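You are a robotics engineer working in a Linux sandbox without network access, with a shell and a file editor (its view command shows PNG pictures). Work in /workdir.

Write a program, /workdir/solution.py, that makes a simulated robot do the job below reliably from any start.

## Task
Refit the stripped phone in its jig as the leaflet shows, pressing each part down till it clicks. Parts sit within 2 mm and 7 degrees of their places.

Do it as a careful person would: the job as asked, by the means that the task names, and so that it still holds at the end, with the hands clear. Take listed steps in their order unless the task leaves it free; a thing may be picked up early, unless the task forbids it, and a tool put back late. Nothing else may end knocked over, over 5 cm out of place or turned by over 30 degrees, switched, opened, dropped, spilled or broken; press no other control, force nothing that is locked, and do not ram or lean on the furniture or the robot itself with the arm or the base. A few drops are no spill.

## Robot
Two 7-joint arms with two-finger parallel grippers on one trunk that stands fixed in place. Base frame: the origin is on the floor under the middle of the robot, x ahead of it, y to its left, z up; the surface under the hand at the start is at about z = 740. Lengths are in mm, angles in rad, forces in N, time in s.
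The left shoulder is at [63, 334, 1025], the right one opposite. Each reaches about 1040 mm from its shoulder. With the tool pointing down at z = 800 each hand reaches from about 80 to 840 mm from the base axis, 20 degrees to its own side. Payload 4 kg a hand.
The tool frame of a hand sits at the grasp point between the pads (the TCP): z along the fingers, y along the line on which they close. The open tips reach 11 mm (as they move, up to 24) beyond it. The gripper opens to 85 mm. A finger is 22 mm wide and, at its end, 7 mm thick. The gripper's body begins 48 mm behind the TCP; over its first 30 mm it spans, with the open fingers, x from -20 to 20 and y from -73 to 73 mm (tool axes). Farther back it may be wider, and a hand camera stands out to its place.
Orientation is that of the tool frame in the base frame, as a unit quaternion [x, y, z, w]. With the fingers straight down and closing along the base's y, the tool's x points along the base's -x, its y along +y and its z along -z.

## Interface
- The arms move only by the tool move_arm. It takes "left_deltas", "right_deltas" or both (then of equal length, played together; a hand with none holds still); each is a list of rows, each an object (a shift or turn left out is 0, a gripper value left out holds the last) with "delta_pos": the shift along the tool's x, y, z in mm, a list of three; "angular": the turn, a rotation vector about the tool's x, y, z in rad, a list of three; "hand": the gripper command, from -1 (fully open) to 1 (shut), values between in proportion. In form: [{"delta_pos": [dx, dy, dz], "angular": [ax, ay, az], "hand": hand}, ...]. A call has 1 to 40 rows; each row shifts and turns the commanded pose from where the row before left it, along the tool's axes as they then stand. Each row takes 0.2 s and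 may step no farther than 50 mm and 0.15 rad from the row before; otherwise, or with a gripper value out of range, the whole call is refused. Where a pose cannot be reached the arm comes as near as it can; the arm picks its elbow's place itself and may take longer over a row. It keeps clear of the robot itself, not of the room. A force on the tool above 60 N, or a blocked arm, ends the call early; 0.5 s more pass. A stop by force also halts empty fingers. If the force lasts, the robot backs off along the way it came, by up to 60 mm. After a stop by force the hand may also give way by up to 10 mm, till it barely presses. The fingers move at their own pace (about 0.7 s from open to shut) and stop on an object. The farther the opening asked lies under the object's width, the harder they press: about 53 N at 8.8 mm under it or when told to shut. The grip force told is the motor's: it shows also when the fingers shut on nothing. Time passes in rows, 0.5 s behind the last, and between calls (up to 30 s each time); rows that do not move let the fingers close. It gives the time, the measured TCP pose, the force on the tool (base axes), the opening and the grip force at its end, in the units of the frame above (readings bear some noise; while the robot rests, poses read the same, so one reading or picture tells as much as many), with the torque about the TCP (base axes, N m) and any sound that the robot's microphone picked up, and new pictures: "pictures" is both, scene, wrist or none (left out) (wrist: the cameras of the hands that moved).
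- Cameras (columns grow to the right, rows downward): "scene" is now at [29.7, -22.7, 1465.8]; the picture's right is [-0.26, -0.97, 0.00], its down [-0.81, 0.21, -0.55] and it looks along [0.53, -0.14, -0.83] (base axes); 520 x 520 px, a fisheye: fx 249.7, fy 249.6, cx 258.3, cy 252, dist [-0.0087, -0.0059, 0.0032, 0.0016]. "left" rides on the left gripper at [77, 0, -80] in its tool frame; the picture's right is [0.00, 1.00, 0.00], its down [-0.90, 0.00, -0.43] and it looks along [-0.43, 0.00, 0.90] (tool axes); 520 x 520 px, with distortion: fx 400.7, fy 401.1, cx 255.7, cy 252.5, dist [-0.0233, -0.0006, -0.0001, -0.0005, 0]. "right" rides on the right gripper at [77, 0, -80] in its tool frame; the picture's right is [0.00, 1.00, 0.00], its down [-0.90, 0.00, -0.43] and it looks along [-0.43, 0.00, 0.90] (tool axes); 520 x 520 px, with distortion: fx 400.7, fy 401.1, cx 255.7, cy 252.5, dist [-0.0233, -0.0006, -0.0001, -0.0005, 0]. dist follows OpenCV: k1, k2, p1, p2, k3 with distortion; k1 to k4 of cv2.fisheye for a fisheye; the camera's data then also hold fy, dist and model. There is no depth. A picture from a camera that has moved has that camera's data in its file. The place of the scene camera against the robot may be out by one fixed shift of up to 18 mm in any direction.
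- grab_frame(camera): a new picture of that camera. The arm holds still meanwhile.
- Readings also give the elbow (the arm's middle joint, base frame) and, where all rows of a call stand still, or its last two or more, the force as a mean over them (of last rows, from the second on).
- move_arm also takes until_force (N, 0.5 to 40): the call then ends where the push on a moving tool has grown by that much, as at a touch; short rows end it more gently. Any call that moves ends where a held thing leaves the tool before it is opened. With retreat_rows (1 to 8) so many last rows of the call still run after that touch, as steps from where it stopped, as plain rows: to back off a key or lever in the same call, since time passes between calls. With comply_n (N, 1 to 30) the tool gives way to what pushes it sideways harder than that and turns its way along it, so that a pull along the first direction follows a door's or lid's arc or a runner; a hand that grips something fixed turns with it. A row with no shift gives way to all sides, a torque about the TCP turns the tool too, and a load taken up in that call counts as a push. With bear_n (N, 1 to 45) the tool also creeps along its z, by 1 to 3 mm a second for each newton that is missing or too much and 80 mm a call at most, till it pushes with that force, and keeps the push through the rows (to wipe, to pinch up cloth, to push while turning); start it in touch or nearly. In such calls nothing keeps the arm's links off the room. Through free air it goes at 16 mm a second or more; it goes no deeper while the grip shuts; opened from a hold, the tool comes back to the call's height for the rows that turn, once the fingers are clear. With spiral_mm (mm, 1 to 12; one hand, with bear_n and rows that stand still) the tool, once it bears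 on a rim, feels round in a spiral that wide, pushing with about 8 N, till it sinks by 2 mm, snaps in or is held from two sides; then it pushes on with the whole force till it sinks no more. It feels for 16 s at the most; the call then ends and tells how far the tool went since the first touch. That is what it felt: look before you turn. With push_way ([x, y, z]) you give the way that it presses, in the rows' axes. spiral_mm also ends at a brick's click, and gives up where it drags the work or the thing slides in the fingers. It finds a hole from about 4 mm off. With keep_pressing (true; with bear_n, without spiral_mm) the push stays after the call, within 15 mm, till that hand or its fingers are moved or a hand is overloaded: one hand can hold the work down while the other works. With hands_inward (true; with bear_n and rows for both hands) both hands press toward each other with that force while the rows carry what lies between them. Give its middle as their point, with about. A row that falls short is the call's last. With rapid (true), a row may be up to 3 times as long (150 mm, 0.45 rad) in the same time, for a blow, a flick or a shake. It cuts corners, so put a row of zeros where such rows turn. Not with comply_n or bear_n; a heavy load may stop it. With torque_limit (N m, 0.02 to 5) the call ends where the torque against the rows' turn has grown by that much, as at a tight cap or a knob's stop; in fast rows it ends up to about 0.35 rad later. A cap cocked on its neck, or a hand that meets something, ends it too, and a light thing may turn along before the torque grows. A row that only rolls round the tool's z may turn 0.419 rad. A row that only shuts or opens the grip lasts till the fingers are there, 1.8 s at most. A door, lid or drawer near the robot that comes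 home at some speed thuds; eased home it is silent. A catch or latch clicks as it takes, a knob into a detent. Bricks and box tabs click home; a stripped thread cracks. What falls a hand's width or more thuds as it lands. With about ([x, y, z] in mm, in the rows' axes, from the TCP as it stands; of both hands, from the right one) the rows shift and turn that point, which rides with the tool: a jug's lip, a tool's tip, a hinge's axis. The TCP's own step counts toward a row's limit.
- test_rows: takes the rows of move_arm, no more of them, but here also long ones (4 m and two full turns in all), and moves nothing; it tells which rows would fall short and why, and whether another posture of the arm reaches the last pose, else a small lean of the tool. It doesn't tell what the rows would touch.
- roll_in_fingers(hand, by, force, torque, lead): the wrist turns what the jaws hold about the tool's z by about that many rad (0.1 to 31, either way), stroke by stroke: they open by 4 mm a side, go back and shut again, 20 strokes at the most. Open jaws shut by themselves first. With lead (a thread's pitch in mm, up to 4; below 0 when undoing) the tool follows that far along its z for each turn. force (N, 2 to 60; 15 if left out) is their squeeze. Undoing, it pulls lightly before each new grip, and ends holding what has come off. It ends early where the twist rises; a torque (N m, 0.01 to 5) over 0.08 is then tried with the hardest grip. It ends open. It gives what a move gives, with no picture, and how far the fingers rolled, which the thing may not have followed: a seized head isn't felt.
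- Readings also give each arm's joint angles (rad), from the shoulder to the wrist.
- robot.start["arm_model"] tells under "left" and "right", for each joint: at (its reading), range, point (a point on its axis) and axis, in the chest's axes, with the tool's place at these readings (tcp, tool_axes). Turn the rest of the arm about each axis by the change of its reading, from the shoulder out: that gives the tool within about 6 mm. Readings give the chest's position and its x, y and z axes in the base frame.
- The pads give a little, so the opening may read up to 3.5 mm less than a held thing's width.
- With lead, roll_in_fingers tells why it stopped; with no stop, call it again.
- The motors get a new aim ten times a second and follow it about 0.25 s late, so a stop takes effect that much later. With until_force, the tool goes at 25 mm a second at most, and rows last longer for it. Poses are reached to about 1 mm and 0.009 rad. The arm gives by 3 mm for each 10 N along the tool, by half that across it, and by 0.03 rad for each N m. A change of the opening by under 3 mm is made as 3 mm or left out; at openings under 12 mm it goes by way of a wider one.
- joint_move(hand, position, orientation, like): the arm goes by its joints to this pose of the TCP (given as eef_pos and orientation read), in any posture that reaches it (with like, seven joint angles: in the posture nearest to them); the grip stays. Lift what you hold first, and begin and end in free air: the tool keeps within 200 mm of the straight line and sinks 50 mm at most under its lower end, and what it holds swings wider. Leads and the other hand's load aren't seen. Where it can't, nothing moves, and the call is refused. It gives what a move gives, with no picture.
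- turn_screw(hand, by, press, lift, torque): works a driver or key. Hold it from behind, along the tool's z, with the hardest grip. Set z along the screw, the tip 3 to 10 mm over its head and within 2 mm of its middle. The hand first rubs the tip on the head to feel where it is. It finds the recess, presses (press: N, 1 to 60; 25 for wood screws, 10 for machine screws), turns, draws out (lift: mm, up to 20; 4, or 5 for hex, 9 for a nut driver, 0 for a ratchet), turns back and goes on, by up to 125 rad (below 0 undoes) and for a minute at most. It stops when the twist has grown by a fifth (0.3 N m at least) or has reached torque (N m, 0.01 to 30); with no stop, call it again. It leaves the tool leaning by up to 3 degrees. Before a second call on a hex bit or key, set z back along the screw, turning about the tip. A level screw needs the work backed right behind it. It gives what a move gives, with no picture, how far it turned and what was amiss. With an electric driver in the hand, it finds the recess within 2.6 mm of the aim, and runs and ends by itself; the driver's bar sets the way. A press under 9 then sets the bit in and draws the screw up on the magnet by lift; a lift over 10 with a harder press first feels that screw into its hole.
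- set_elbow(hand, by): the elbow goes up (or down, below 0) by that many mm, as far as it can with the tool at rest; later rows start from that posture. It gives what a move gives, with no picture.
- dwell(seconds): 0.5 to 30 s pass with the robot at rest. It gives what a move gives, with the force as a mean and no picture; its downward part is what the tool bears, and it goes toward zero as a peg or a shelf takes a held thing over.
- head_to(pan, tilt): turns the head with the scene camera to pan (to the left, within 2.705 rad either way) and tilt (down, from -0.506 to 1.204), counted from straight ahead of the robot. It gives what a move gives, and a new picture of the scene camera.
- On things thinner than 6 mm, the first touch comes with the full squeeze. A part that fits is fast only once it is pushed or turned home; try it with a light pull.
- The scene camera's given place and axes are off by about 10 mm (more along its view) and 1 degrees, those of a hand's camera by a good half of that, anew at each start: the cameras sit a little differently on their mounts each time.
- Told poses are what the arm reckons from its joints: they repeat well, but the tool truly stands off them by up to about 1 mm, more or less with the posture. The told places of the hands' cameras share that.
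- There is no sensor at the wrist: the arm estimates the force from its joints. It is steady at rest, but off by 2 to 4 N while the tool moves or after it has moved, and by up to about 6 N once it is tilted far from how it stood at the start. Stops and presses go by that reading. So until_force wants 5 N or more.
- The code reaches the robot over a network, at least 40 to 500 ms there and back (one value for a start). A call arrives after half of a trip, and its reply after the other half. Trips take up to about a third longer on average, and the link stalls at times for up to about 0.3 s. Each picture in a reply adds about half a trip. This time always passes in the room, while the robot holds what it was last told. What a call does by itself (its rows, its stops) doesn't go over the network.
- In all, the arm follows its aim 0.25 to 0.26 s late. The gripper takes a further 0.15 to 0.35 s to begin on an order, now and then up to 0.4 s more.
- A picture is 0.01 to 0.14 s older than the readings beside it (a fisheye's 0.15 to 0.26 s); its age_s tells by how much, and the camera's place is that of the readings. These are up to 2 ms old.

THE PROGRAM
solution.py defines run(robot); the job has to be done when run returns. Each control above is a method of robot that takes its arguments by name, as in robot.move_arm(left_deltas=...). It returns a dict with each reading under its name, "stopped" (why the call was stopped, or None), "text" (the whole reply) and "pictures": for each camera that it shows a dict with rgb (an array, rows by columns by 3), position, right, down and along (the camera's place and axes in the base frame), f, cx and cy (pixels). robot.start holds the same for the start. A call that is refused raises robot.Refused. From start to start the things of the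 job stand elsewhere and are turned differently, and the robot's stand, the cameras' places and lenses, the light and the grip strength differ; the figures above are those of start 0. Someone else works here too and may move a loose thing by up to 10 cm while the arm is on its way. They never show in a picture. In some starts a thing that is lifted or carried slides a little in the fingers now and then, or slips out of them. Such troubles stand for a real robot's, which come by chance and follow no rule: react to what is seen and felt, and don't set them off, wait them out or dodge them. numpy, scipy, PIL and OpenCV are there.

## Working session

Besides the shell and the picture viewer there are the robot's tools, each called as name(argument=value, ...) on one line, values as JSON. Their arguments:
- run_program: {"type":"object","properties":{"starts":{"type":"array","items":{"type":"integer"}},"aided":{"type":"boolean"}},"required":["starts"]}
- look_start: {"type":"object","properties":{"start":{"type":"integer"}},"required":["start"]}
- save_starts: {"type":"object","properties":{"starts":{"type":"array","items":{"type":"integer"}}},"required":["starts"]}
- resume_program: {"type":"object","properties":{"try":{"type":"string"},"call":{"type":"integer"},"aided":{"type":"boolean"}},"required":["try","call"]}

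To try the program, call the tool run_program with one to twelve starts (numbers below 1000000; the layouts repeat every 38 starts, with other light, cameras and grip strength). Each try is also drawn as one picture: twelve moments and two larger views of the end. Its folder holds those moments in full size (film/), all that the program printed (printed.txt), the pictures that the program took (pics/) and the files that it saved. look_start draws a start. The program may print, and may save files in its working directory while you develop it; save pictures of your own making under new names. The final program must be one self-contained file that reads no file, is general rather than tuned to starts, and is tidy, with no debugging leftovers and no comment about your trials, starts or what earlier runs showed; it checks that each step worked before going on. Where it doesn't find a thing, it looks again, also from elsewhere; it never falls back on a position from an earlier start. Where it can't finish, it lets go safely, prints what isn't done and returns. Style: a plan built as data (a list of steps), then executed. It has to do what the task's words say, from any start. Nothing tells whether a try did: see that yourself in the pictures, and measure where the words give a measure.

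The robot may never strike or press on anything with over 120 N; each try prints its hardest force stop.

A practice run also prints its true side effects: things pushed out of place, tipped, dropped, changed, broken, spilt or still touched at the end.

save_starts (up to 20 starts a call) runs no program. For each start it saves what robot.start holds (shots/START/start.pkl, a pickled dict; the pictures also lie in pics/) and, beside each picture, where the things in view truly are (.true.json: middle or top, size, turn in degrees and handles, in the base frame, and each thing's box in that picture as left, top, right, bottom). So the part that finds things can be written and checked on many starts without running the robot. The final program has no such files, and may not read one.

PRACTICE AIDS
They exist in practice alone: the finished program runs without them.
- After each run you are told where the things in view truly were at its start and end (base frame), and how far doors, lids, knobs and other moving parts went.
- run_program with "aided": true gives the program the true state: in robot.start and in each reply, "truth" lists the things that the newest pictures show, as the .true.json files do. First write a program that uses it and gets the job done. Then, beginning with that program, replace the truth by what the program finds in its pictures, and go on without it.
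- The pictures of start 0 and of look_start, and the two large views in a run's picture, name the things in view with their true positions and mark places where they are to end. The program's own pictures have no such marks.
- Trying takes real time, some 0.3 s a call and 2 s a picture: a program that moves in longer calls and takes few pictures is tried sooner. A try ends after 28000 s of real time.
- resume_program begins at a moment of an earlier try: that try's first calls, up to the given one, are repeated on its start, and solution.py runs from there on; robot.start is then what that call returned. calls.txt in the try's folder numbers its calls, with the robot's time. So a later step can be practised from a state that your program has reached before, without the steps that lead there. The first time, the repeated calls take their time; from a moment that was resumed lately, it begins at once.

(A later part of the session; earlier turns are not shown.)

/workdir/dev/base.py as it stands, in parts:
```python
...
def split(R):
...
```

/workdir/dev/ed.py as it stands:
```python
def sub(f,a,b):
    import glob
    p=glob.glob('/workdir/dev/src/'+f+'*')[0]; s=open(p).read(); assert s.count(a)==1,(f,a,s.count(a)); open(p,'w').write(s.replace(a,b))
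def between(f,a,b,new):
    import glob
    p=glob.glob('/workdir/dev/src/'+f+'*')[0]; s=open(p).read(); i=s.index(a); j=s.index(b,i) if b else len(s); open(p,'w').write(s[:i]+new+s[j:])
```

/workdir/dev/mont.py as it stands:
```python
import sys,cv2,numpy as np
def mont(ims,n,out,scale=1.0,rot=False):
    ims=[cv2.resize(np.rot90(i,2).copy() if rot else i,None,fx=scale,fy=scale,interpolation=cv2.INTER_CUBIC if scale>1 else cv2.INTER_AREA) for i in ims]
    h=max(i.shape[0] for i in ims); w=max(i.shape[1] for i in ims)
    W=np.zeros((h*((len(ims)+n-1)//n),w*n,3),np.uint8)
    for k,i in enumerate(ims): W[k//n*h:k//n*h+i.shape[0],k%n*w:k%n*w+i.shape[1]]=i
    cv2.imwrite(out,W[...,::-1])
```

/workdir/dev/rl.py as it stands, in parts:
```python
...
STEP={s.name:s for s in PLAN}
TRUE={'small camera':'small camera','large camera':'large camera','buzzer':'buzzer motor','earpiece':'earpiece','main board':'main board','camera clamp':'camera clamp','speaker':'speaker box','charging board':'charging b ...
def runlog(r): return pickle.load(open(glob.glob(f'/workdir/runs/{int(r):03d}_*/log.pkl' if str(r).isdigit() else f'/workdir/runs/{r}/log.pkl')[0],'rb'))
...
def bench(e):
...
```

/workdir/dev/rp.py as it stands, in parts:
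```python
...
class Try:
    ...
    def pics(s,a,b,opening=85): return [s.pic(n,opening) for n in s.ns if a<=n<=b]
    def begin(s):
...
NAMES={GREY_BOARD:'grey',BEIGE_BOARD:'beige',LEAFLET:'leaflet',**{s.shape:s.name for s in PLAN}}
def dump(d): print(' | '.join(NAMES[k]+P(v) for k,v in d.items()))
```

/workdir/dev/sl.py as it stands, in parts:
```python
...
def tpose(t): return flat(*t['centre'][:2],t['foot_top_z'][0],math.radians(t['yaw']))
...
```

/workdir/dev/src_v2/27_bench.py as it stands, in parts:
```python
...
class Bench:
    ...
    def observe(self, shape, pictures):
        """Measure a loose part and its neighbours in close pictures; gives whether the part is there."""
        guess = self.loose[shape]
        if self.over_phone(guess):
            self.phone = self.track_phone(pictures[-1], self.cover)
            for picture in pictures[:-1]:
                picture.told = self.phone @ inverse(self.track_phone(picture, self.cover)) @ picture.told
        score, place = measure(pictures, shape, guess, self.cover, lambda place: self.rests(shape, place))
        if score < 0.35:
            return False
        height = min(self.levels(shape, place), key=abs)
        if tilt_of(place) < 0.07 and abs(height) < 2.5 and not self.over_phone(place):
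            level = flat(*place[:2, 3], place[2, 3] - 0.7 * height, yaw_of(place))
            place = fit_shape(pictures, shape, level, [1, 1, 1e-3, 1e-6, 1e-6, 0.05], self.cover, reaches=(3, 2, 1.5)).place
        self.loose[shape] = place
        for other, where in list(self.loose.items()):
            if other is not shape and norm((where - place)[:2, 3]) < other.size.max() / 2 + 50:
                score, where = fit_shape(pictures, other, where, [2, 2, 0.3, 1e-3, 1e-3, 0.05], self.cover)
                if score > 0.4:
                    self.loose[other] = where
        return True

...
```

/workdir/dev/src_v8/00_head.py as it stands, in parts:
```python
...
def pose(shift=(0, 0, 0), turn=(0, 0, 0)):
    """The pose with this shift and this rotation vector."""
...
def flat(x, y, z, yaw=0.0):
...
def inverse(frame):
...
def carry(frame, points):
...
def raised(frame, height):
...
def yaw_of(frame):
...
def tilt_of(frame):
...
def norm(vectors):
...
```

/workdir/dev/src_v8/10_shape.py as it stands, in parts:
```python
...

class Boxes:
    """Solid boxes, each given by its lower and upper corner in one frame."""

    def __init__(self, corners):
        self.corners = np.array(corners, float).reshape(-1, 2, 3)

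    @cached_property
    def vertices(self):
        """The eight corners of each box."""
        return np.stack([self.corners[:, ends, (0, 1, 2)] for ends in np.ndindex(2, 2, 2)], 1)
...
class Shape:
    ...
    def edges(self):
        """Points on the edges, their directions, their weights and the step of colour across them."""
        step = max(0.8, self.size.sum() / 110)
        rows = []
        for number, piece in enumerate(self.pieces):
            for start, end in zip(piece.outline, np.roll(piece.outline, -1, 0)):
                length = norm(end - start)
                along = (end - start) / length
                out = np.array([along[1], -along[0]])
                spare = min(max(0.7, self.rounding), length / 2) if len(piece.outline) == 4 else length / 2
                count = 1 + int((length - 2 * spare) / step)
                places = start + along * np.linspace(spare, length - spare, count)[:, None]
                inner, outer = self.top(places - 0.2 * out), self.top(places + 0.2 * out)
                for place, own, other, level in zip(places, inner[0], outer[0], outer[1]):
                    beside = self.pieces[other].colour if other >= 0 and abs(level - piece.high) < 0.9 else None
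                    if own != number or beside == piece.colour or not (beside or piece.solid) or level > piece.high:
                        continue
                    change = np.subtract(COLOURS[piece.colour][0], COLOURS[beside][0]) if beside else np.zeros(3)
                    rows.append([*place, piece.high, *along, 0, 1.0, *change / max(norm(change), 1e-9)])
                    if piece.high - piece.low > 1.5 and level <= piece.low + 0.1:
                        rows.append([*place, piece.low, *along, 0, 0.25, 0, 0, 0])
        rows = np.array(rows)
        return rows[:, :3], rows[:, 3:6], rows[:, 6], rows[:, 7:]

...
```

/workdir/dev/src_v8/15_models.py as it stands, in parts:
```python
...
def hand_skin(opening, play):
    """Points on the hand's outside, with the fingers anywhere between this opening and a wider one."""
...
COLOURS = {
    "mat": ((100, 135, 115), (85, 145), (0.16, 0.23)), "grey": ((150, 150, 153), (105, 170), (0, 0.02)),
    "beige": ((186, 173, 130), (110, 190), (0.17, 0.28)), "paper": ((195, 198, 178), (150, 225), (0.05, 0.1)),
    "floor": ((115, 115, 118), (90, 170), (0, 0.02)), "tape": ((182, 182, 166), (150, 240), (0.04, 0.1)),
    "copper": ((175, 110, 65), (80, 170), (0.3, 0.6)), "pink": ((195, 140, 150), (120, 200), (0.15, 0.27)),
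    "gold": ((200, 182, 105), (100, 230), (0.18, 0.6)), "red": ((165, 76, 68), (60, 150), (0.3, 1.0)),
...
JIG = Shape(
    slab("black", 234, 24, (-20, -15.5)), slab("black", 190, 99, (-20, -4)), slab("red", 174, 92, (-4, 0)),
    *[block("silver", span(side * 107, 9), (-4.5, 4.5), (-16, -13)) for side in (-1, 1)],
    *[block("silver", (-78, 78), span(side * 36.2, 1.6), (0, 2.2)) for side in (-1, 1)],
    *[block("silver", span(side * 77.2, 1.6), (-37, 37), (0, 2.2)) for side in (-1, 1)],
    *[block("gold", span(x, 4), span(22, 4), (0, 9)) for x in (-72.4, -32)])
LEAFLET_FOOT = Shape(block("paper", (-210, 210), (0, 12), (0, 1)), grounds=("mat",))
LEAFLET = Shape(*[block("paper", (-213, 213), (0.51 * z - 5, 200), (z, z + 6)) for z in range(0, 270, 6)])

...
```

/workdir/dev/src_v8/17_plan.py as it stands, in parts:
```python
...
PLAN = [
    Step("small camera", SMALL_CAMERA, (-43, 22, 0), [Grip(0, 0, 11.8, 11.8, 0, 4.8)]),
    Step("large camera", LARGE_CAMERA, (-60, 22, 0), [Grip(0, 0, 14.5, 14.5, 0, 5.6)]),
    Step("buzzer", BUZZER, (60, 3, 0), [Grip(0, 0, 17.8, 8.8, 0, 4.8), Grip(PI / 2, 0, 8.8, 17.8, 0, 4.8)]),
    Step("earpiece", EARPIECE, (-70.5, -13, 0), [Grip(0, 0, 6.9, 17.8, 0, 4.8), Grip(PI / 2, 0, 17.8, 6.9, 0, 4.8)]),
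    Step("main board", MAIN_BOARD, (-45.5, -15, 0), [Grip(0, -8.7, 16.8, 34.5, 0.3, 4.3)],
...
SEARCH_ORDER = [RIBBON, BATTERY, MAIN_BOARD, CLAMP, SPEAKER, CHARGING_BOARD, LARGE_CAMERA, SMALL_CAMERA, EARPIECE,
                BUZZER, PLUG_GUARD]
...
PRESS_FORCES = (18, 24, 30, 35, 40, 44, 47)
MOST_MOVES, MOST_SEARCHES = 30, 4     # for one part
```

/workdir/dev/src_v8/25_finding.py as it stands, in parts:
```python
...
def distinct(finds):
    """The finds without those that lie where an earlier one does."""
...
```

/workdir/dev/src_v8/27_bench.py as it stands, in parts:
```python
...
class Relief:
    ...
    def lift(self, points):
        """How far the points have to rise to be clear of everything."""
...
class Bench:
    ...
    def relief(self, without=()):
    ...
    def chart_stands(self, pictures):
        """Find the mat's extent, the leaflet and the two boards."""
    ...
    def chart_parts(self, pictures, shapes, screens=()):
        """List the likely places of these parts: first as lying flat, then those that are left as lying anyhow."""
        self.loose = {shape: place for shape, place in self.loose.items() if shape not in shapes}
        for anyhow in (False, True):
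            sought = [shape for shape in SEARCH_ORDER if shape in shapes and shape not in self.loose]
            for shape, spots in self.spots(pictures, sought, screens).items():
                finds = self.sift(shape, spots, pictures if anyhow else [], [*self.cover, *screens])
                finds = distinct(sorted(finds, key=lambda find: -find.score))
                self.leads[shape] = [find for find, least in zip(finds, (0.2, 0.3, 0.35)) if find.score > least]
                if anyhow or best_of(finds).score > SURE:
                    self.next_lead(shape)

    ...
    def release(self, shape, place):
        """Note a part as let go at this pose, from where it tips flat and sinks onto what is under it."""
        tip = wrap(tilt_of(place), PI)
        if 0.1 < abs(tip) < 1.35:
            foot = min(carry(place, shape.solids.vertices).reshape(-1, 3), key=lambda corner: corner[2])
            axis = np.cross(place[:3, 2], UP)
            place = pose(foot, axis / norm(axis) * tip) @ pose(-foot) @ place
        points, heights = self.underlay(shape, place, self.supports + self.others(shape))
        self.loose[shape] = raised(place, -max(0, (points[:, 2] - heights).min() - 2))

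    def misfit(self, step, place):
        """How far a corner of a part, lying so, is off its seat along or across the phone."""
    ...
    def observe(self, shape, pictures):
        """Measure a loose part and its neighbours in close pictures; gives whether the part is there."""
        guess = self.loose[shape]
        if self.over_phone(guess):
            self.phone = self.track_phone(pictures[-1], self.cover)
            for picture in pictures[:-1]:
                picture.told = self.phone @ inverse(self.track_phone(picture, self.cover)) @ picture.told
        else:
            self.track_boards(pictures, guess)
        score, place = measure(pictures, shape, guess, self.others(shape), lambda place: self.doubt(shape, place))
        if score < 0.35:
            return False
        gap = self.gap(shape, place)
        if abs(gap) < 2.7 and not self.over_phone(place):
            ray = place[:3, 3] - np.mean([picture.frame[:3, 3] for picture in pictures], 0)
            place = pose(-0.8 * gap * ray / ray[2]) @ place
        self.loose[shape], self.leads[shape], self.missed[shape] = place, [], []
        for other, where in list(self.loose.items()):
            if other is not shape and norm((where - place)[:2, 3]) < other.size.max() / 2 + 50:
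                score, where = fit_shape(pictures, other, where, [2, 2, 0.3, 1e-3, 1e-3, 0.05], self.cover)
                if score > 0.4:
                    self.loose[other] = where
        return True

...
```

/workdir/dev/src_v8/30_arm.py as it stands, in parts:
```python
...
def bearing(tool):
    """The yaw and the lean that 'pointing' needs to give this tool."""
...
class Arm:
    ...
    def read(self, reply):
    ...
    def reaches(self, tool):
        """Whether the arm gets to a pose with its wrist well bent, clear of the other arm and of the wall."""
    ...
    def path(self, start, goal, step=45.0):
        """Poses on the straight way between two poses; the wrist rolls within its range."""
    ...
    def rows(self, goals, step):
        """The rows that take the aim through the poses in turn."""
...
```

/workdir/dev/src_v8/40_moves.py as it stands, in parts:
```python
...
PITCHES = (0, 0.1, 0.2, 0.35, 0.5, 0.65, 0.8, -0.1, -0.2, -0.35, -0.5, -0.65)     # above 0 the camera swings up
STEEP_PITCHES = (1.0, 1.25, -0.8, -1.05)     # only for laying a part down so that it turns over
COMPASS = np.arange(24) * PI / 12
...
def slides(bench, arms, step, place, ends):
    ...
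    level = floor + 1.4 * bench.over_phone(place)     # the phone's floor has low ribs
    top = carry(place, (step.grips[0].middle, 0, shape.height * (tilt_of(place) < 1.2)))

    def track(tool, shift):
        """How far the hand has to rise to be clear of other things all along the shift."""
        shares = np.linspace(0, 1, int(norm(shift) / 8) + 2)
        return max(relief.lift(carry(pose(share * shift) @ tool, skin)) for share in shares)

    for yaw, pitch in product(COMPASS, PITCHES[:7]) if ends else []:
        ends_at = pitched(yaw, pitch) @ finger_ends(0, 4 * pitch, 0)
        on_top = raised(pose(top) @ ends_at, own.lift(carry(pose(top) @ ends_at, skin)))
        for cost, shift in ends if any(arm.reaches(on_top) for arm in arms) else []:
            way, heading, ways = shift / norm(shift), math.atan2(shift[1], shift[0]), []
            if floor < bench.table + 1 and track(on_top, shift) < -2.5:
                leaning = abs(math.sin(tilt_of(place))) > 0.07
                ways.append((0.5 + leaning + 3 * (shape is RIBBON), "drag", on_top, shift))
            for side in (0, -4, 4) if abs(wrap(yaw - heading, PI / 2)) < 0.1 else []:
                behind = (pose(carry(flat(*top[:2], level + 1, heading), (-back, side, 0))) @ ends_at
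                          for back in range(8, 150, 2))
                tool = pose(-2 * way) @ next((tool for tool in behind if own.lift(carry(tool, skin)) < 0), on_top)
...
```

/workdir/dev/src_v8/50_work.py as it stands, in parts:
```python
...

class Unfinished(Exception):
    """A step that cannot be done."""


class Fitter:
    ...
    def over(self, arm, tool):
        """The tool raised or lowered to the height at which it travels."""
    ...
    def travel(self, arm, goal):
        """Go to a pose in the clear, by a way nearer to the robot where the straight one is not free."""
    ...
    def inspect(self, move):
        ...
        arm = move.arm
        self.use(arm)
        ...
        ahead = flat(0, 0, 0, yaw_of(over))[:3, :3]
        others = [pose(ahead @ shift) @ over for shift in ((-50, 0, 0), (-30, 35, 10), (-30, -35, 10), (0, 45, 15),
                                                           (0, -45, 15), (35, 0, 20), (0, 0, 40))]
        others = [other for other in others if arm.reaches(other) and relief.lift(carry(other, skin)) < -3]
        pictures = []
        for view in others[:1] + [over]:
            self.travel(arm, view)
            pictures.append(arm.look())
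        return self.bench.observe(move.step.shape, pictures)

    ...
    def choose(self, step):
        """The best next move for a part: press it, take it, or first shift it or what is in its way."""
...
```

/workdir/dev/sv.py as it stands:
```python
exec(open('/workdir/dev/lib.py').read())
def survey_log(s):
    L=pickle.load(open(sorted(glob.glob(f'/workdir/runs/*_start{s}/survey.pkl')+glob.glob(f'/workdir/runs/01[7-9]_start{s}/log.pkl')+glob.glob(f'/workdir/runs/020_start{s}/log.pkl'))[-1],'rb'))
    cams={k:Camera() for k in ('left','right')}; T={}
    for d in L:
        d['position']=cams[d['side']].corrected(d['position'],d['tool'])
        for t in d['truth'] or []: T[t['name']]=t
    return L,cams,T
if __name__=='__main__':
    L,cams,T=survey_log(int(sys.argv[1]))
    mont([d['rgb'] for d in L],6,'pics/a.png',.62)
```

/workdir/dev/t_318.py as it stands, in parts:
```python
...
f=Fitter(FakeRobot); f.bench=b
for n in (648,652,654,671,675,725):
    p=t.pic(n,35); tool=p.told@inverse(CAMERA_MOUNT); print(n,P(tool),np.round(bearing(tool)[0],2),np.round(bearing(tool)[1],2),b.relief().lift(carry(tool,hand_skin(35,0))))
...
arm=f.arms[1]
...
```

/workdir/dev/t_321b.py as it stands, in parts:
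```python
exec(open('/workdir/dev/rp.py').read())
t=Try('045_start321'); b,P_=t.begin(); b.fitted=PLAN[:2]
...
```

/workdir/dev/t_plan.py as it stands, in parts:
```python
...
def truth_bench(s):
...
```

View /tmp/a.png

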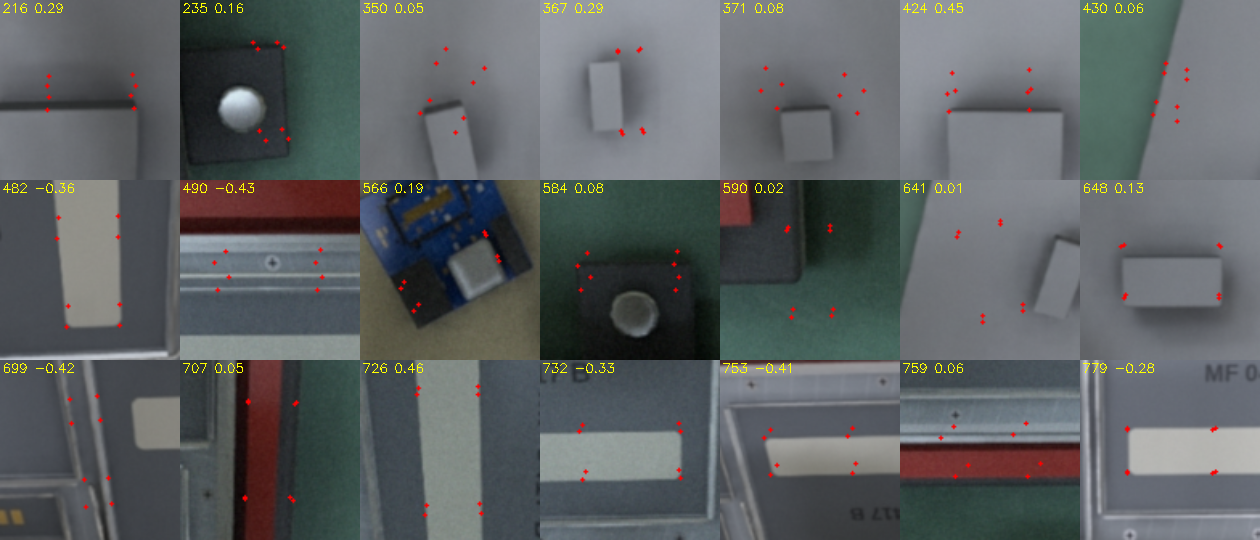

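```bash
cd /workdir; cat dev/t_surv.py; echo ------; cat dev/t_close.py; echo ------; cat dev/t_false.py; echo -----; cat dev/rl.py; ls runs | awk -F_ '{print $1}' | uniq -c | tail -22 | tr '\n' ' '; nproc
```

```text
exec(open('/workdir/dev/rl.py').read())
from multiprocessing import Pool
NAME={s.shape:s.name for s in PLAN}
def load(r):
    if r.isdigit():
        g={}; exec(open('/workdir/dev/sl.py').read().replace("exec(open('/workdir/dev/sv.py').read().split(\"if __name__\")[0])","exec(open('/workdir/dev/sv.py').read().split(\"if __name__\")[0].replace(\"exec(open('/workdir/dev/lib.py').read())\",''))"),globals())
        W,C,T,ph=scene(int(r)); return W,Bench(ph),T
    e=runlog(r)[0]; return pics(e),bench(e),e['truth']
def work(r):
    W,b,T=load(r); t=time.time(); b.loose={}; b.chart_stands(W); o=[]; S=[]; L={}; RK={}
    _s=b.sift; _n=b.next_lead
    def sift(sh,*a):
        f=_s(sh,*a); RK[sh]=[k for k,s in enumerate(distinct(f)) if norm(s.place[:2,3]-T[TRUE[NAME[sh]]]['centre'][:2])<20][:2]; return f
    def nl(sh): L[sh]=list(b.leads[sh]); _n(sh)
    b.sift=sift; b.next_lead=nl; b.chart_parts(W,SEARCH_ORDER,[(JIG,b.phone)])
    for sh,l in L.items():
        tr=T[TRUE[NAME[sh]]]; c=np.array(tr['centre'][:2])
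        d=[norm(f.place[:2,3]-c) for f in l]; fs=max([f.score for f,x in zip(l,d) if x>10],default=0); ts=max([f.score for f,x in zip(l,d) if x<=10],default=0); S.append((NAME[sh],ts,fs))
        if ts<0.42 or fs>ts-0.1: o.append(f"   {NAME[sh]} t{tr['tilt']:.0f} ranks {RK[sh]}: "+' '.join(f'{f.score:.2f}@{x:.0f}'+(P(f.place) if x>10 else '') for f,x in zip(l,d)))
    st=[(norm(b.stands[k][:2,3]-T[n]['centre'][:2]).round(1) if k in b.stands else 99) for k,n in ((GREY_BOARD,'grey module board'),(BEIGE_BOARD,'beige module board'))]
    lf=(inverse(tpose(T['refit leaflet'])@pose((0,-96.5,0)))@b.stands[LEAFLET])[:2,3].round() if LEAFLET in b.stands else np.array([99])
    return '\n'.join([f'{r} {time.time()-t:.0f}s boards {st[0]} {st[1]} leaflet {lf}']+o) if o or max(st)>3 or abs(lf).max()>8 else '',S
if __name__=='__main__':
    cv2.setNumThreads(1); rs=[x for a in sys.argv[1:] for x in ([a[1:]] if a[0]=='s' else [os.path.basename(os.path.dirname(d)) for d in sorted(glob.glob(f'/workdir/runs/{a}*/log.pkl'))])]; A=[]
    for t,S in Pool(2).imap(work,rs): t and print(t,flush=True); A+=S
    for s in PLAN: X=np.array([x[1:] for x in A if x[0]==s.name]); print(f'{s.name:15s} true',np.percentile(X[:,0],[0,20,50]),'false',np.percentile(X[:,1],[50,80,100]))
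------
exec(open('/workdir/dev/rl.py').read())
from multiprocessing import Pool
D=pickle.load(open('/workdir/dev/trues.pkl','rb'))
def work(r):
    L=runlog(r); out=[]
    for i,p in D[r].items():
        e=L[i]; P_=pics(e); b=bench(e); sh=STEP[e['name']].shape; g=b.loose[sh]; t0=time.time()
        f=measure(P_,sh,g,[t for t in b.cover if t[0] is not sh],lambda q:b.doubt(sh,q)); dt=time.time()-t0
        if f.place is None: out.append((r,i,e['name'],0,99,99,0,dt,0)); continue
        o=inverse(p)@f.place; err=norm(carry(o,(0,0,sh.height/2))-(0,0,sh.height/2)); ang=min(norm(turn_of(o@flat(0,0,0,k*2*PI/sh.symmetry))) for k in range(sh.symmetry))
        out.append((r,i,e['name'],f.score,err,math.degrees(ang),max(likeness(q,sh,f.place,b.cover)[0] for q in P_),dt,math.degrees(tilt_of(p))))
    return out
if __name__=='__main__':
    cv2.setNumThreads(1); R=sum(Pool(2).map(work,[r for r in D if len(sys.argv)<2 or any(a in r for a in sys.argv[1:])],1),[])
    for st in PLAN:
        A=np.array([x[3:] for x in R if x[2]==st.name]); print(f'{st.name:15s}',len(A),'score',np.percentile(A[:,0],[0,10,50,100]),'colour',np.percentile(A[:,3],[0,10,50]),'err',np.percentile(A[:,1],[50,100]),'t',A[:,4].mean().round(1))
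    for x in R:
        if x[3]<0.55 or x[4]>2 or x[5]>3: print(*x[:3],np.array(x[3:]))
------
exec(open('/workdir/dev/rl.py').read())
from multiprocessing import Pool
D=pickle.load(open('/workdir/dev/trues.pkl','rb'))
def work(r):
    L=runlog(r); out=[]; rng=np.random.default_rng(len(r)+int(r[-2:]))
    for i,p in D[r].items():
        e=L[i]; P_=pics(e)
        for name in ['plug guard']+list(rng.choice(['buzzer','large camera','buzzer','large camera','earpiece','small camera','speaker','charging board','camera clamp'],1)):
            b=bench(e); sh=STEP[name].shape; t=e['truth'].get(TRUE[name])
            g=flat(*(p[:2,3]+rng.normal(0,8,2)),p[2,3],rng.uniform(0,6))
            if t and norm(g[:2,3]-t['centre'][:2])<60: continue
            del b.loose[STEP[e['name']].shape]
            f=measure(P_,sh,g,[t for t in b.cover if t[0] is not sh],lambda q:b.doubt(sh,q))
            if f.place is not None: out.append((round(f.score,2),r,i,name,'on',e['name'],P(f.place)))
    return out
if __name__=='__main__':
    cv2.setNumThreads(1); R=sum(Pool(2).map(work,[r for r in D if len(sys.argv)<2 or any(a in r for a in sys.argv[1:])],1),[])
    print(len(R)); [print(*x) for x in sorted(R)[::-1][:22]]
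-----
exec(open('/workdir/dev/lib.py').read())
import time,os
STEP={s.name:s for s in PLAN}
TRUE={'small camera':'small camera','large camera':'large camera','buzzer':'buzzer motor','earpiece':'earpiece','main board':'main board','camera clamp':'camera clamp','speaker':'speaker box','charging board':'charging board','battery':'flat battery pack','ribbon':'ribbon link','plug guard':'plug guard'}
def runlog(r): return pickle.load(open(glob.glob(f'/workdir/runs/{int(r):03d}_*/log.pkl' if str(r).isdigit() else f'/workdir/runs/{r}/log.pkl')[0],'rb'))
def pics(e):
    out=[];cams={}
    for d,o,g,dr,op in e['pics']:
        c=Camera(); c.offset,c.gain=o,g; out.append(Picture({**d,'position':d['position']-np.mean(dr,0)},c,op))
    return out
def bench(e):
    s=e['state']; b=Bench(s['phone']); b.table=s['table']; b.loose={STEP[k].shape:v for k,v in s['loose'].items()}; b.fitted=[STEP[k] for k in s['fitted']]; b.stands={globals()[k]:v for k,v in s['stands'].items()}; b.room=Boxes([(0,-900,b.table),(1200,900,1000)]); b.leads={st.shape:[] for st in PLAN}; return b
def tpose(t): return flat(*t['centre'][:2],t['foot_top_z'][0],math.radians(t['yaw']))
def P(p): return f"({p[0,3]:.1f},{p[1,3]:.1f},{p[2,3]:.1f} y{math.degrees(yaw_of(p)):.1f} t{math.degrees(tilt_of(p)):.0f})"
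def label(im,t): im=im.copy(); cv2.putText(im,t,(2,12),0,.45,(255,255,0)); return im
def show(ch): return np.clip(ch.rgb,0,255).astype(np.uint8).transpose(1,0,2)[::-1,::-1].copy()
      1 021       1 022       4 023       1 024       6 025       2 026      12 028       6 029       1 030       1 031       1 032       1 033      12 034      12 035      12 036      12 037      12 038      12 039       1 043       2 044      12 045       1 900 2
```

```bash
cd /workdir; cat > dev/t_lead.py <<'E'
# t_lead.py NAME RUN..: rank of the true lead for one part in recorded surveys (other parts known)
exec(open('/workdir/dev/rp.py').read())
from multiprocessing import Pool
TR=pickle.load(open('/workdir/dev/layout_truth.pkl','rb'))
def load(r):
    T=TR[int(r.split('start')[1])%38]
    if os.path.exists(f'/workdir/runs/{r}/log.pkl'):
        e=runlog(r)[0]; W,b=pics(e),bench(e); b.loose={}; b.chart_stands(W); return W,b,T
    b,W=Try(r).begin(); return W,b,T
def work(r):
    W,b,T=load(r); out=[]
    for name in sys.argv[1].split(','):
        sh=STEP[name].shape; b.loose={o:tpose(T[TRUE[NAMES[o]]]) for o in SEARCH_ORDER[:SEARCH_ORDER.index(sh)]}; L=[]; b.__dict__.pop('next_lead',None); _n=b.next_lead
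        b.next_lead=lambda s:(L.extend(b.leads[s]),_n(s)); t=time.time(); b.chart_parts(W,[sh],[(JIG,b.phone)]); tr=T[TRUE[name]]
        d=[norm(f.place[:2,3]-tr['centre'][:2]) for f in L]; out.append((r,name,tr['tilt'],[(round(f.score,2),round(x),round(math.degrees(tilt_of(f.place)))) for f,x in zip(L,d)],time.time()-t))
    return out
if __name__=='__main__':
    cv2.setNumThreads(1); rs=[os.path.basename(d) for a in sys.argv[2:] for d in sorted(glob.glob(f'/workdir/runs/{a}*'))]; A=[]
    for o in Pool(2,maxtasksperchild=3).imap(work,rs):
        for r,name,tilt,L,t in o:
            ts=max([s for s,x,_ in L if x<=10],default=0); fs=max([s for s,x,_ in L if x>10],default=0); A.append((name,ts,fs,t))
            if ts<.47 or fs>ts-.1: print(r,name,'t',tilt,' '.join('%.2f@%d/t%d'%l for l in L),flush=True)
    for name in sys.argv[1].split(','): X=np.array([a[1:] for a in A if a[0]==name]); print(name,len(X),'true',np.percentile(X[:,0],[0,5,20,50]),'false',np.percentile(X[:,1],[50,80,100]),'s',X[:,2].mean())
E
python3 - <<'E'
exec(open('/workdir/dev/sl.py').read())
pickle.dump({s:survey_log(s)[2] for s in range(38)},open('/workdir/dev/layout_truth.pkl','wb'))
E
cat dev/lib.py | head -20; time python3 dev/t_lead.py buzzer 039 045
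```

```text
import glob,pickle,sys
sys.path.insert(0,'/workdir/dev')
from mont import mont
for _f in sorted(glob.glob('/workdir/dev/src/*.py')): exec(compile(open(_f).read(),_f,'exec'))
np.set_printoptions(precision=2,suppress=True,linewidth=200)
def ortho(pic,frame,w,h,s,z=0):
    u=(np.arange(int(w*s))+.5)/s-w/2; v=h/2-(np.arange(int(h*s))+.5)/s
    X=np.stack([*np.meshgrid(u,v),np.full((len(v),len(u)),z)],-1)
    m=pic.pixels(carry(inverse(pic.frame)@frame,X)).astype(np.float32)
    return cv2.remap(pic.data['rgb'],m,None,cv2.INTER_CUBIC)
def ticks(o,w,h,S,st=5):
    o=o.copy()
    for u in range(-200,200,st):
        x=int((u+w/2)*S); y=int((h/2-u)*S)
        if 0<=x<o.shape[1]: cv2.line(o,(x,0),(x,6),(0,255,255),1); cv2.putText(o,str(u),(x-8,17),0,.35,(0,255,255))
        if 0<=y<o.shape[0]: cv2.line(o,(0,y),(6,y),(0,255,255),1); cv2.putText(o,str(u),(8,y+4),0,.35,(0,255,255))
    return o
def overlay(pic,shape,seen,half=60,S=4,gamma=.8,dots=True):
    P=shape.edges[0]; c=pic.pixels(carry(seen,P.mean(0)))
    M=np.array([[S,0,S*(half-c[0])],[0,S,S*(half-c[1])]],float)
045_start321 buzzer t 29 0.43@693/t90 0.36@609/t90 0.36@674/t180
buzzer 24 true [0.   0.57 0.65 0.69] false [0.   0.   0.43] s 15.381857961416245
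real	5m48.962s
user	11m10.427s
sys	0m2.485s
```

```bash
cd /workdir; python3 - <<'E'
exec(open('dev/ed.py').read())
sub('10','''                    change = np.subtract(COLOURS[piece.colour][0], COLOURS[beside][0]) if beside else np.zeros(3)
                    rows.append([*place, piece.high, *along, 0, 1.0, *change / max(norm(change), 1e-9)])
''','''                    rows.append([*place, piece.high, *along, 0, 1.0, *colour_step(piece.colour, beside)])
''')
sub('10','''class Boxes:
''','''def colour_step(colour, beside):
    """Which way the colour changes across an edge, if known; next to metal, which may look dark, only its hue."""
    if beside is None:
        return np.zeros(3)
    change = np.subtract(COLOURS[colour][0], COLOURS[beside][0])
    if "silver" in (colour, beside) and np.ptp(change) > 40:
        change = change - change.mean()
    return change / norm(change)


class Boxes:
''')
E
python3 dev/t_321.py 2>&1 | tail -3; (python3 dev/t_close.py > /tmp/close_new.txt 2>&1 &) ; sleep 280; cat /tmp/close_new.txt
```

```text
[(0, np.float64(0.0), '(596.0,351.3,740.9 y107.8 t0)'), (1, np.float64(0.28), '(773.2,-326.0,745.9 y-4.0 t0)'), (2, np.float64(0.13), '(621.7,-264.9,745.9 y130.4 t0)'), (3, np.float64(0.16), '(633.8,-248.6,745.9 y131.3 t0)'), (4, np.float64(0.2), '(521.7,278.7,740.9 y0.3 t0)'), (5, np.float64(0.03), '(744.7,-345.1,752.9 y92.2 t0)'), (6, np.float64(0.05), '(670.7,51.6,747.9 y159.9 t0)'), (7, np.float64(0.08), '(670.6,-160.4,747.9 y-0.1 t0)'), (8, np.float64(0.09), '(538.8,278.8,740.9 y2.7 t0)'), (9, np.float64(-0.16), '(661.4,-312.9,752.9 y4.7 t0)'), (10, np.float64(0.14), '(536.4,307.3,740.9 y2.9 t0)'), (11, np.float64(-0.16), '(694.9,-310.0,752.9 y2.0 t0)')]
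[(np.float64(0.39), '(774.0,-325.1,743.0 y5.3 t30)'), (np.float64(0.35), '(486.8,211.5,752.3 y0.7 t90)'), (np.float64(0.33), '(620.4,-244.6,752.8 y-54.7 t90)'), (np.float64(0.31), '(541.8,198.4,757.2 y-121.7 t160)'), (np.float64(0.29), '(603.9,179.7,753.2 y-33.4 t87)'), (np.float64(0.25), '(595.1,349.8,740.9 y104.1 t0)')]
0.3948220164246805 (774.1,-325.2,742.9 y4.8 t29) 0.03 [(np.float64(0.8863263927425268), np.float64(1.0)), (np.float64(0.80382942635149), np.float64(1.0))]
```

```bash
cd /workdir; python3 - <<'E'
exec(open('dev/ed.py').read())
sub('27','''                finds = distinct(sorted(finds, key=lambda find: -find.score))
                self.leads[shape] = [find for find, least in zip(finds, (0.2, 0.3, 0.35)) if find.score > least]
''','''                finds.sort(key=lambda find: -find.score)
                upright = [find for find in finds if tilt_of(find.place) < 0.8]     # its colours vouch for such a find
                finds = distinct(finds[:1] + upright[:1] + finds)
                self.leads[shape] = [find for find, least in zip(finds, (0.2, 0.22, 0.33)) if find.score > least]
''')
sub('27','''        self.loose[shape], self.leads[shape], self.missed[shape] = place, [], []
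        for other''','''        self.loose[shape] = place
        if score > 0.55:
            self.leads[shape], self.missed[shape] = [], []
        for other''')
sub('27','''        self.loose[shape] = raised(place, -max(0, (points[:, 2] - heights).min() - 2))
''','''        self.loose[shape] = raised(place, -max(0, (points[:, 2] - heights).min() - 2))
        self.leads[shape], self.missed[shape] = [], []
''')
sub('17','MOST_MOVES, MOST_SEARCHES = 30, 4','MOST_MOVES, MOST_SEARCHES = 36, 6')
sub('50','''        others = [pose(ahead @ shift) @ over for shift in ((-50, 0, 0), (-30, 35, 10), (-30, -35, 10), (0, 45, 15),
                                                           (0, -45, 15), (35, 0, 20), (0, 0, 40))]
        others = [other for other in others if arm.reaches(other) and relief.lift(carry(other, skin)) < -3]
        pictures = []
        for view in others[:1] + [over]:
            self.travel(arm, view)
''','''        views = [pose(ahead @ shift) @ over for shift in VIEW_SHIFTS]
        views = [view for view in views if arm.reaches(view) and relief.lift(carry(view, skin)) < -3] or [over]
        pictures = []
        for view in reversed(views[:2]):
            self.travel(arm, view)
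''')
sub('50','''class Unfinished(Exception):''','''# Where to look from, in order of choice: ahead of, beside and over the place at which a move begins.
VIEW_SHIFTS = ((0, 0, 0), (-50, 0, 0), (-30, 35, 10), (-30, -35, 10), (0, 45, 15), (0, -45, 15), (35, 0, 20),
               (0, 0, 40), (-80, 0, 10))


class Unfinished(Exception):''')
sub('40','''    for yaw, pitch in product(COMPASS, PITCHES[:7]) if ends else []:''','''    for yaw, pitch in product(COMPASS, PITCHES[:7] + STEEP_PITCHES[:1]) if ends else []:''')
sub('40','''# only for laying a part down so that it turns over''','''# to lay a part down so that it turns over, or to reach into a corner''')
E
cat /tmp/close_new.txt; python3 - <<'E'
s=open('/workdir/dev/t_318.py').read()
s=s[:s.index('for n in (648')]+'''
for pos,yaw in (((799,315),81),((791,311),77),((805,312),20),((780,309),45)):
    b.loose={st.shape:flat(*pos,b.table,math.radians(yaw))}; f.tried=[]
    print('in leaflet',carry(inverse(b.stands[LEAFLET]),b.loose[st.shape][:3,3]).round())
    for i in range(2):
        t0=time.time(); m=f.choose(st); m.arm.opening=m.opening; rel=b.relief(); over=f.over(m.arm,m.tool)
        print(m.kind,m.arm.side,round(m.cost,1),P(m.tool),bearing(m.tool),m.shift,'lift',[round(rel.lift(carry(over,hand_skin(o,0))),1) for o in (0,10,20,35)],round(time.time()-t0))
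        f.tried+=[m]*2
'''
open('/workdir/dev/t_318.py','w').write(s)
E
python3 dev/t_318.py; cat /tmp/close_new.txt
```

```text
small camera    17 score [-0.01  0.56  0.68  0.75] colour [0.51 0.98 1.  ] err [ 0.36 14.34] t 1.5
large camera    17 score [0.38 0.47 0.71 0.87] colour [0.81 0.89 0.98] err [ 0.21 24.52] t 2.2
buzzer          14 score [0.59 0.59 0.62 0.7 ] colour [0. 1. 1.] err [0.51 2.92] t 2.8
earpiece        14 score [0.55 0.61 0.79 0.83] colour [0.83 0.87 0.97] err [0.32 1.99] t 2.8
main board      14 score [0.58 0.63 0.66 0.76] colour [0.93 0.98 1.  ] err [0.06 1.29] t 6.6
camera clamp    15 score [0.68 0.73 0.8  0.88] colour [1. 1. 1.] err [0.12 0.39] t 1.8
speaker         14 score [0.64 0.69 0.77 0.84] colour [0.93 1.   1.  ] err [0.16 1.6 ] t 2.9
charging board  14 score [0.49 0.58 0.62 0.73] colour [0.9 1.  1. ] err [0.23 1.71] t 7.2
battery         14 score [0.72 0.72 0.79 0.85] colour [0.94 0.96 1.  ] err [0.1  0.74] t 4.6
ribbon          14 score [0.64 0.67 0.72 0.76] colour [0.94 0.95 0.95] err [0.32 1.99] t 2.2
plug guard      14 score [0.57 0.8  0.84 0.9 ] colour [0.99 0.99 1.  ] err [0.12 0.76] t 2.7
028_start110 10 plug guard [ 0.57  0.76  4.26  1.    3.07 44.04]
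028_start92 7 small camera [ 0.53  0.37  3.4   0.99  1.63 18.56]
028_start77 7 buzzer [0.62 2.92 0.15 1.   2.83 0.  ]
028_start81 2 charging board [ 0.61  0.86  3.8   1.    7.34 16.41]
028_start81 8 large camera [0.45 0.05 0.39 0.81 3.51 0.  ]
028_start82 3 charging board [0.49 0.19 0.04 0.9  9.19 0.  ]
028_start78 10 earpiece [ 0.55  0.5  10.74  0.83  3.48 49.8 ]
028_start93 2 buzzer [ 0.63  0.15  4.53  1.    2.55 31.  ]
023_start28 3 small camera [-0.01 14.34 71.15  0.51  2.29  0.  ]
023_start28 10 large camera [  0.38  24.52 163.11   1.     3.24  62.89]
023_start28 11 large camera [  0.49   1.87 169.53   0.99   3.19  67.82]
in leaflet [-230.   33.    0.]
drag left 7.3 (791.8,327.5,767.7 y-60.0 t123) (2.0943951023931953, array([-0.87, -0.5 ])) [-75.   0.   0.] lift [-45.7, 2.7, 2.6, -4.0] 7
push left 12.0 (782.1,331.9,767.1 y-45.0 t143) (2.356194490192345, array([-0.46, -0.46])) [ 9.9 -9.9  0. ] lift [-37.9, -37.7, -37.8, -4.0] 8
in leaflet [-226.   25.    0.]
push left 27.1 (802.8,334.5,763.5 y-60.0 t123) (2.0943951023931953, array([-0.87, -0.5 ])) [-12.12  -7.     0.  ] lift [-33.5, -28.1, -28.2, -28.8] 8
push left 30.2 (774.8,339.1,763.5 y-60.0 t123) (2.0943951023931953, array([-0.87, -0.5 ])) [  7.   -12.12   0.  ] lift [-33.5, -33.3, -33.4, -34.0] 8
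in leaflet [-228.   39.    0.]
aside left 15.9 (799.8,326.3,766.6 y-70.0 t143) (1.9198621771937623, array([-0.61, -0.22])) None lift [-29.0, -28.8, 18.6, 17.7] 6
aside left 18.9 (799.8,326.3,766.6 y110.0 t143) (5.061454830783555, array([-0.61, -0.22])) None lift [-29.0, -28.8, 18.6, 17.7] 7
in leaflet [-223.   15.    0.]
look left 1.6 (776.2,315.5,790.7 y-60.0 t160) (2.0943951023931953, array([-0.3 , -0.17])) None lift [14.6, 8.9, 2.7, -13.4] 8
look left 1.8 (773.5,312.8,820.7 y-30.0 t160) (2.6179938779914944, array([-0.17, -0.3 ])) None lift [16.2, 16.4, 10.2, 3.2] 8
small camera    17 score [-0.01  0.56  0.68  0.75] colour [0.51 0.98 1.  ] err [ 0.36 14.34] t 1.5
large camera    17 score [0.38 0.47 0.71 0.87] colour [0.81 0.89 0.98] err [ 0.21 24.52] t 2.2
buzzer          14 score [0.59 0.59 0.62 0.7 ] colour [0. 1. 1.] err [0.51 2.92] t 2.8
earpiece        14 score [0.55 0.61 0.79 0.83] colour [0.83 0.87 0.97] err [0.32 1.99] t 2.8
main board      14 score [0.58 0.63 0.66 0.76] colour [0.93 0.98 1.  ] err [0.06 1.29] t 6.6
camera clamp    15 score [0.68 0.73 0.8  0.88] colour [1. 1. 1.] err [0.12 0.39] t 1.8
speaker         14 score [0.64 0.69 0.77 0.84] colour [0.93 1.   1.  ] err [0.16 1.6 ] t 2.9
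charging board  14 score [0.49 0.58 0.62 0.73] colour [0.9 1.  1. ] err [0.23 1.71] t 7.2
battery         14 score [0.72 0.72 0.79 0.85] colour [0.94 0.96 1.  ] err [0.1  0.74] t 4.6
ribbon          14 score [0.64 0.67 0.72 0.76] colour [0.94 0.95 0.95] err [0.32 1.99] t 2.2
plug guard      14 score [0.57 0.8  0.84 0.9 ] colour [0.99 0.99 1.  ] err [0.12 0.76] t 2.7
028_start110 10 plug guard [ 0.57  0.76  4.26  1.    3.07 44.04]
028_start92 7 small camera [ 0.53  0.37  3.4   0.99  1.63 18.56]
028_start77 7 buzzer [0.62 2.92 0.15 1.   2.83 0.  ]
028_start81 2 charging board [ 0.61  0.86  3.8   1.    7.34 16.41]
028_start81 8 large camera [0.45 0.05 0.39 0.81 3.51 0.  ]
028_start82 3 charging board [0.49 0.19 0.04 0.9  9.19 0.  ]
028_start78 10 earpiece [ 0.55  0.5  10.74  0.83  3.48 49.8 ]
028_start93 2 buzzer [ 0.63  0.15  4.53  1.    2.55 31.  ]
023_start28 3 small camera [-0.01 14.34 71.15  0.51  2.29  0.  ]
023_start28 10 large camera [  0.38  24.52 163.11   1.     3.24  62.89]
023_start28 11 large camera [  0.49   1.87 169.53   0.99   3.19  67.82]
```

```bash
cd /workdir; cat > dev/t_leaf.py <<'E'
exec(open('/workdir/dev/rp.py').read())
from multiprocessing import Pool
TR=pickle.load(open('/workdir/dev/layout_truth.pkl','rb'))
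def work(r):
    T=TR[int(r.split('start')[1])%38]; b,W=Try(r).begin(); d=inverse(tpose(T['refit leaflet'])@pose((0,-96.5,0)))@b.stands[LEAFLET]
    return [*d[:2,3],math.degrees(yaw_of(d))*3.7]
if __name__=='__main__':
    cv2.setNumThreads(1); rs=[os.path.basename(d) for a in sys.argv[1:] for d in sorted(glob.glob(f'/workdir/runs/{a}*'))]
    A=np.array(Pool(2).map(work,rs)); print(A.T.round(1)); print(A.mean(0),A.std(0))
E
python3 dev/t_leaf.py 039 045
```

```text
[[ 0.2  0.1  1.4  0.4  2.6  2.  -1.1  2.9  2.5  1.  -1.2 -1.3 -6.2 -1.2 -4.1 -3.3  1.   2.   0.9  2.6 -4.1 -3.9 -1.4 -2.2]
 [ 2.2  1.8  4.8  2.9  6.5  3.5  3.3  3.9  3.1  1.4  4.3  1.5  2.4  2.2  3.2  2.6  0.4  4.5  2.4  2.4  3.3  2.6  4.5  2.3]
 [ 0.7 -2.5 -4.4 -2.1 -1.4  0.   0.9 -0.7 -2.1  0.9  0.9  0.2 -1.6 -0.7 -1.6 -4.9 -1.6  0.  -1.6  2.1 -0.2  1.6 -3.9  1.9]]
[-0.43  3.   -0.84] [2.48 1.28 1.87]
```

```bash
cd /workdir; cat > dev/t_14.py <<'E'
exec(open('/workdir/dev/t_plan.py').read().split("def work")[0])
from multiprocessing import Pool
def work(a):
    s,dx,dy=a; b,T=truth_bench(s); f=Fitter(FakeRobot); f.bench=b; st=PLAN[-1]; b.fitted=PLAN[:-1]; b.loose={st.shape:b.loose[st.shape]}; b.stands[LEAFLET]=b.stands[LEAFLET]@pose((dx,dy,0))
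    t=time.time(); m=f.choose(st); return f'{dx},{dy}: {m.kind} {m.cost:.1f} lean {norm(bearing(m.tool)[1]):.2f} {None if m.shift is None else m.shift[:2].round()} {time.time()-t:.0f}s'
if __name__=='__main__':
    cv2.setNumThreads(1)
    for l in Pool(2).imap(work,[(14,dx,dy) for dx in (-11,-9,-7,-5,-2,2) for dy in (1,5)]): print(l)
E
python3 dev/t_14.py
```

```text
-11,1: push 27.5 lean 1.00 [-12.  -7.] 7s
-11,5: push 27.5 lean 1.00 [-12.  -7.] 7s
-9,1: push 27.2 lean 1.00 [-12.  -7.] 7s
-9,5: push 27.2 lean 1.00 [-12.  -7.] 7s
-7,1: push 27.1 lean 0.80 [-12.  -7.] 7s
-7,5: push 26.9 lean 0.80 [-10. -10.] 7s
-5,1: drag 7.4 lean 1.00 [-48.  13.] 6s
-5,5: drag 7.4 lean 1.00 [-48.  13.] 6s
-2,1: drag 7.2 lean 0.80 [-48.  13.] 7s
-2,5: drag 7.2 lean 0.80 [-48.  13.] 7s
2,1: drag 7.0 lean 0.65 [-75.   0.] 7s
2,5: drag 7.0 lean 0.65 [-75.   0.] 7s
```

```bash
cd /workdir; python3 - <<'E'
exec(open('dev/ed.py').read())
sub('40','''        on_top = raised(pose(top) @ ends_at, own.lift(carry(pose(top) @ ends_at, skin)))
''','''        short = 0.3 * shape.size.min() * (pitch in STEEP_PITCHES)     # in a corner, the part's near side will do
        on_top = pose(carry(flat(*top, yaw), (short, 0, 0))) @ ends_at
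        on_top = raised(on_top, own.lift(carry(on_top, skin)))
''')
sub('15','(-213, 213)','(-212, 212)')
E
python3 dev/t_14.py; time python3 dev/t_plan.py
```

```text
-11,1: push 27.3 lean 1.00 [-12.  -7.] 8s
-11,5: push 27.3 lean 1.00 [-12.  -7.] 8s
-9,1: drag 7.4 lean 1.00 [-72.  19.] 7s
-9,5: drag 7.4 lean 1.00 [-72.  19.] 6s
-7,1: drag 7.3 lean 1.00 [-75.   0.] 6s
-7,5: drag 7.3 lean 1.00 [-75.   0.] 7s
-5,1: drag 7.3 lean 1.00 [-75.   0.] 7s
-5,5: drag 7.3 lean 1.00 [-75.   0.] 7s
-2,1: drag 7.0 lean 0.65 [-48.  13.] 7s
-2,5: drag 7.0 lean 0.65 [-48.  13.] 7s
2,1: drag 7.0 lean 0.65 [-75.   0.] 7s
2,5: drag 7.0 lean 0.65 [-75.   0.] 7s
0 14s charging: ribbon aside r 7.7 lean 0.00 p9
1 9s small ca:  seat l 4.0 lean 0.00 p5
2 8s 
3 14s plug gua:  seat l 5.4 lean 0.35 p9
4 15s plug gua:  seat l 5.4 lean 0.50 p9
5 12s main boa:  seat l 4.7 lean 0.20 p9
6 13s charging: ribbon aside r 6.8 lean 0.00 p9
7 13s charging:  drag r 9.0 lean 0.50 [-100.    0.]
8 10s 
9 9s buzzer:  seat r 3.7 lean 0.20 p9 | charging:  seat r 3.5 lean 0.00 p9
10 9s 
11 8s 
12 11s main boa:  seat l 4.8 lean 0.10 p5
13 15s earpiece:  drag l 8.3 lean 0.50 [-130.    0.] | charging: ribbon aside r 8.0 lean 0.00 p9
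14 10s plug gua:  drag l 7.0 lean 0.65 [-75.   0.]
15 11s small ca:  aside l 5.4 lean 0.00 p9 | PRESS small ca 3.2 0.20 [-10.7  -0. ] | large ca:  seat r 4.9 lean 0.35 p9 | PRESS large ca 4.3 0.35 [-10.3  -0. ] | earpiece:  seat r 5.3 lean 0.35 p5 | camera c:  aside l 5.3 lean 0.00 p9 | PRESS camera c 4.2 0.35 [-10.2  -0. ] | plug gua:  seat r 4.7 lean 0.35 p9
16 6s 
17 5s PRESS small ca 1.6 0.00 [-3.5  0. ] | PRESS large ca 1.7 0.00 [3.5 0. ] | charging:  seat r 3.9 lean 0.00 p9
18 6s 
19 5s 
20 15s small ca:  seat l 5.1 lean 0.35 p9 | main boa:  drag l 7.4 lean 0.50 [-100.    0.]
21 6s ribbon:  seat r 4.2 lean 0.21 p9
22 9s charging:  drag l 8.2 lean 0.20 [-13.   7.]
23 5s 
24 6s 
25 6s 
26 8s charging:  drag r 10.3 lean 0.65 [-113. -113.]
27 5s 
28 6s 
29 5s 
30 11s small ca:  seat r 5.0 lean 0.20 p9 | main boa:  drag l 9.0 lean 0.50 [-130.    0.]
31 10s small ca:  seat l 4.6 lean 0.20 p9 | buzzer: ribbon aside r 5.9 lean 0.00 p9
32 10s small ca:  seat l 5.1 lean 0.35 p9 | main boa:  drag l 8.3 lean 0.50 [-126.   34.]
33 5s 
34 5s 
35 5s 
36 6s 
37 6s 
real	2m48.597s
user	5m24.959s
sys	0m2.467s
```

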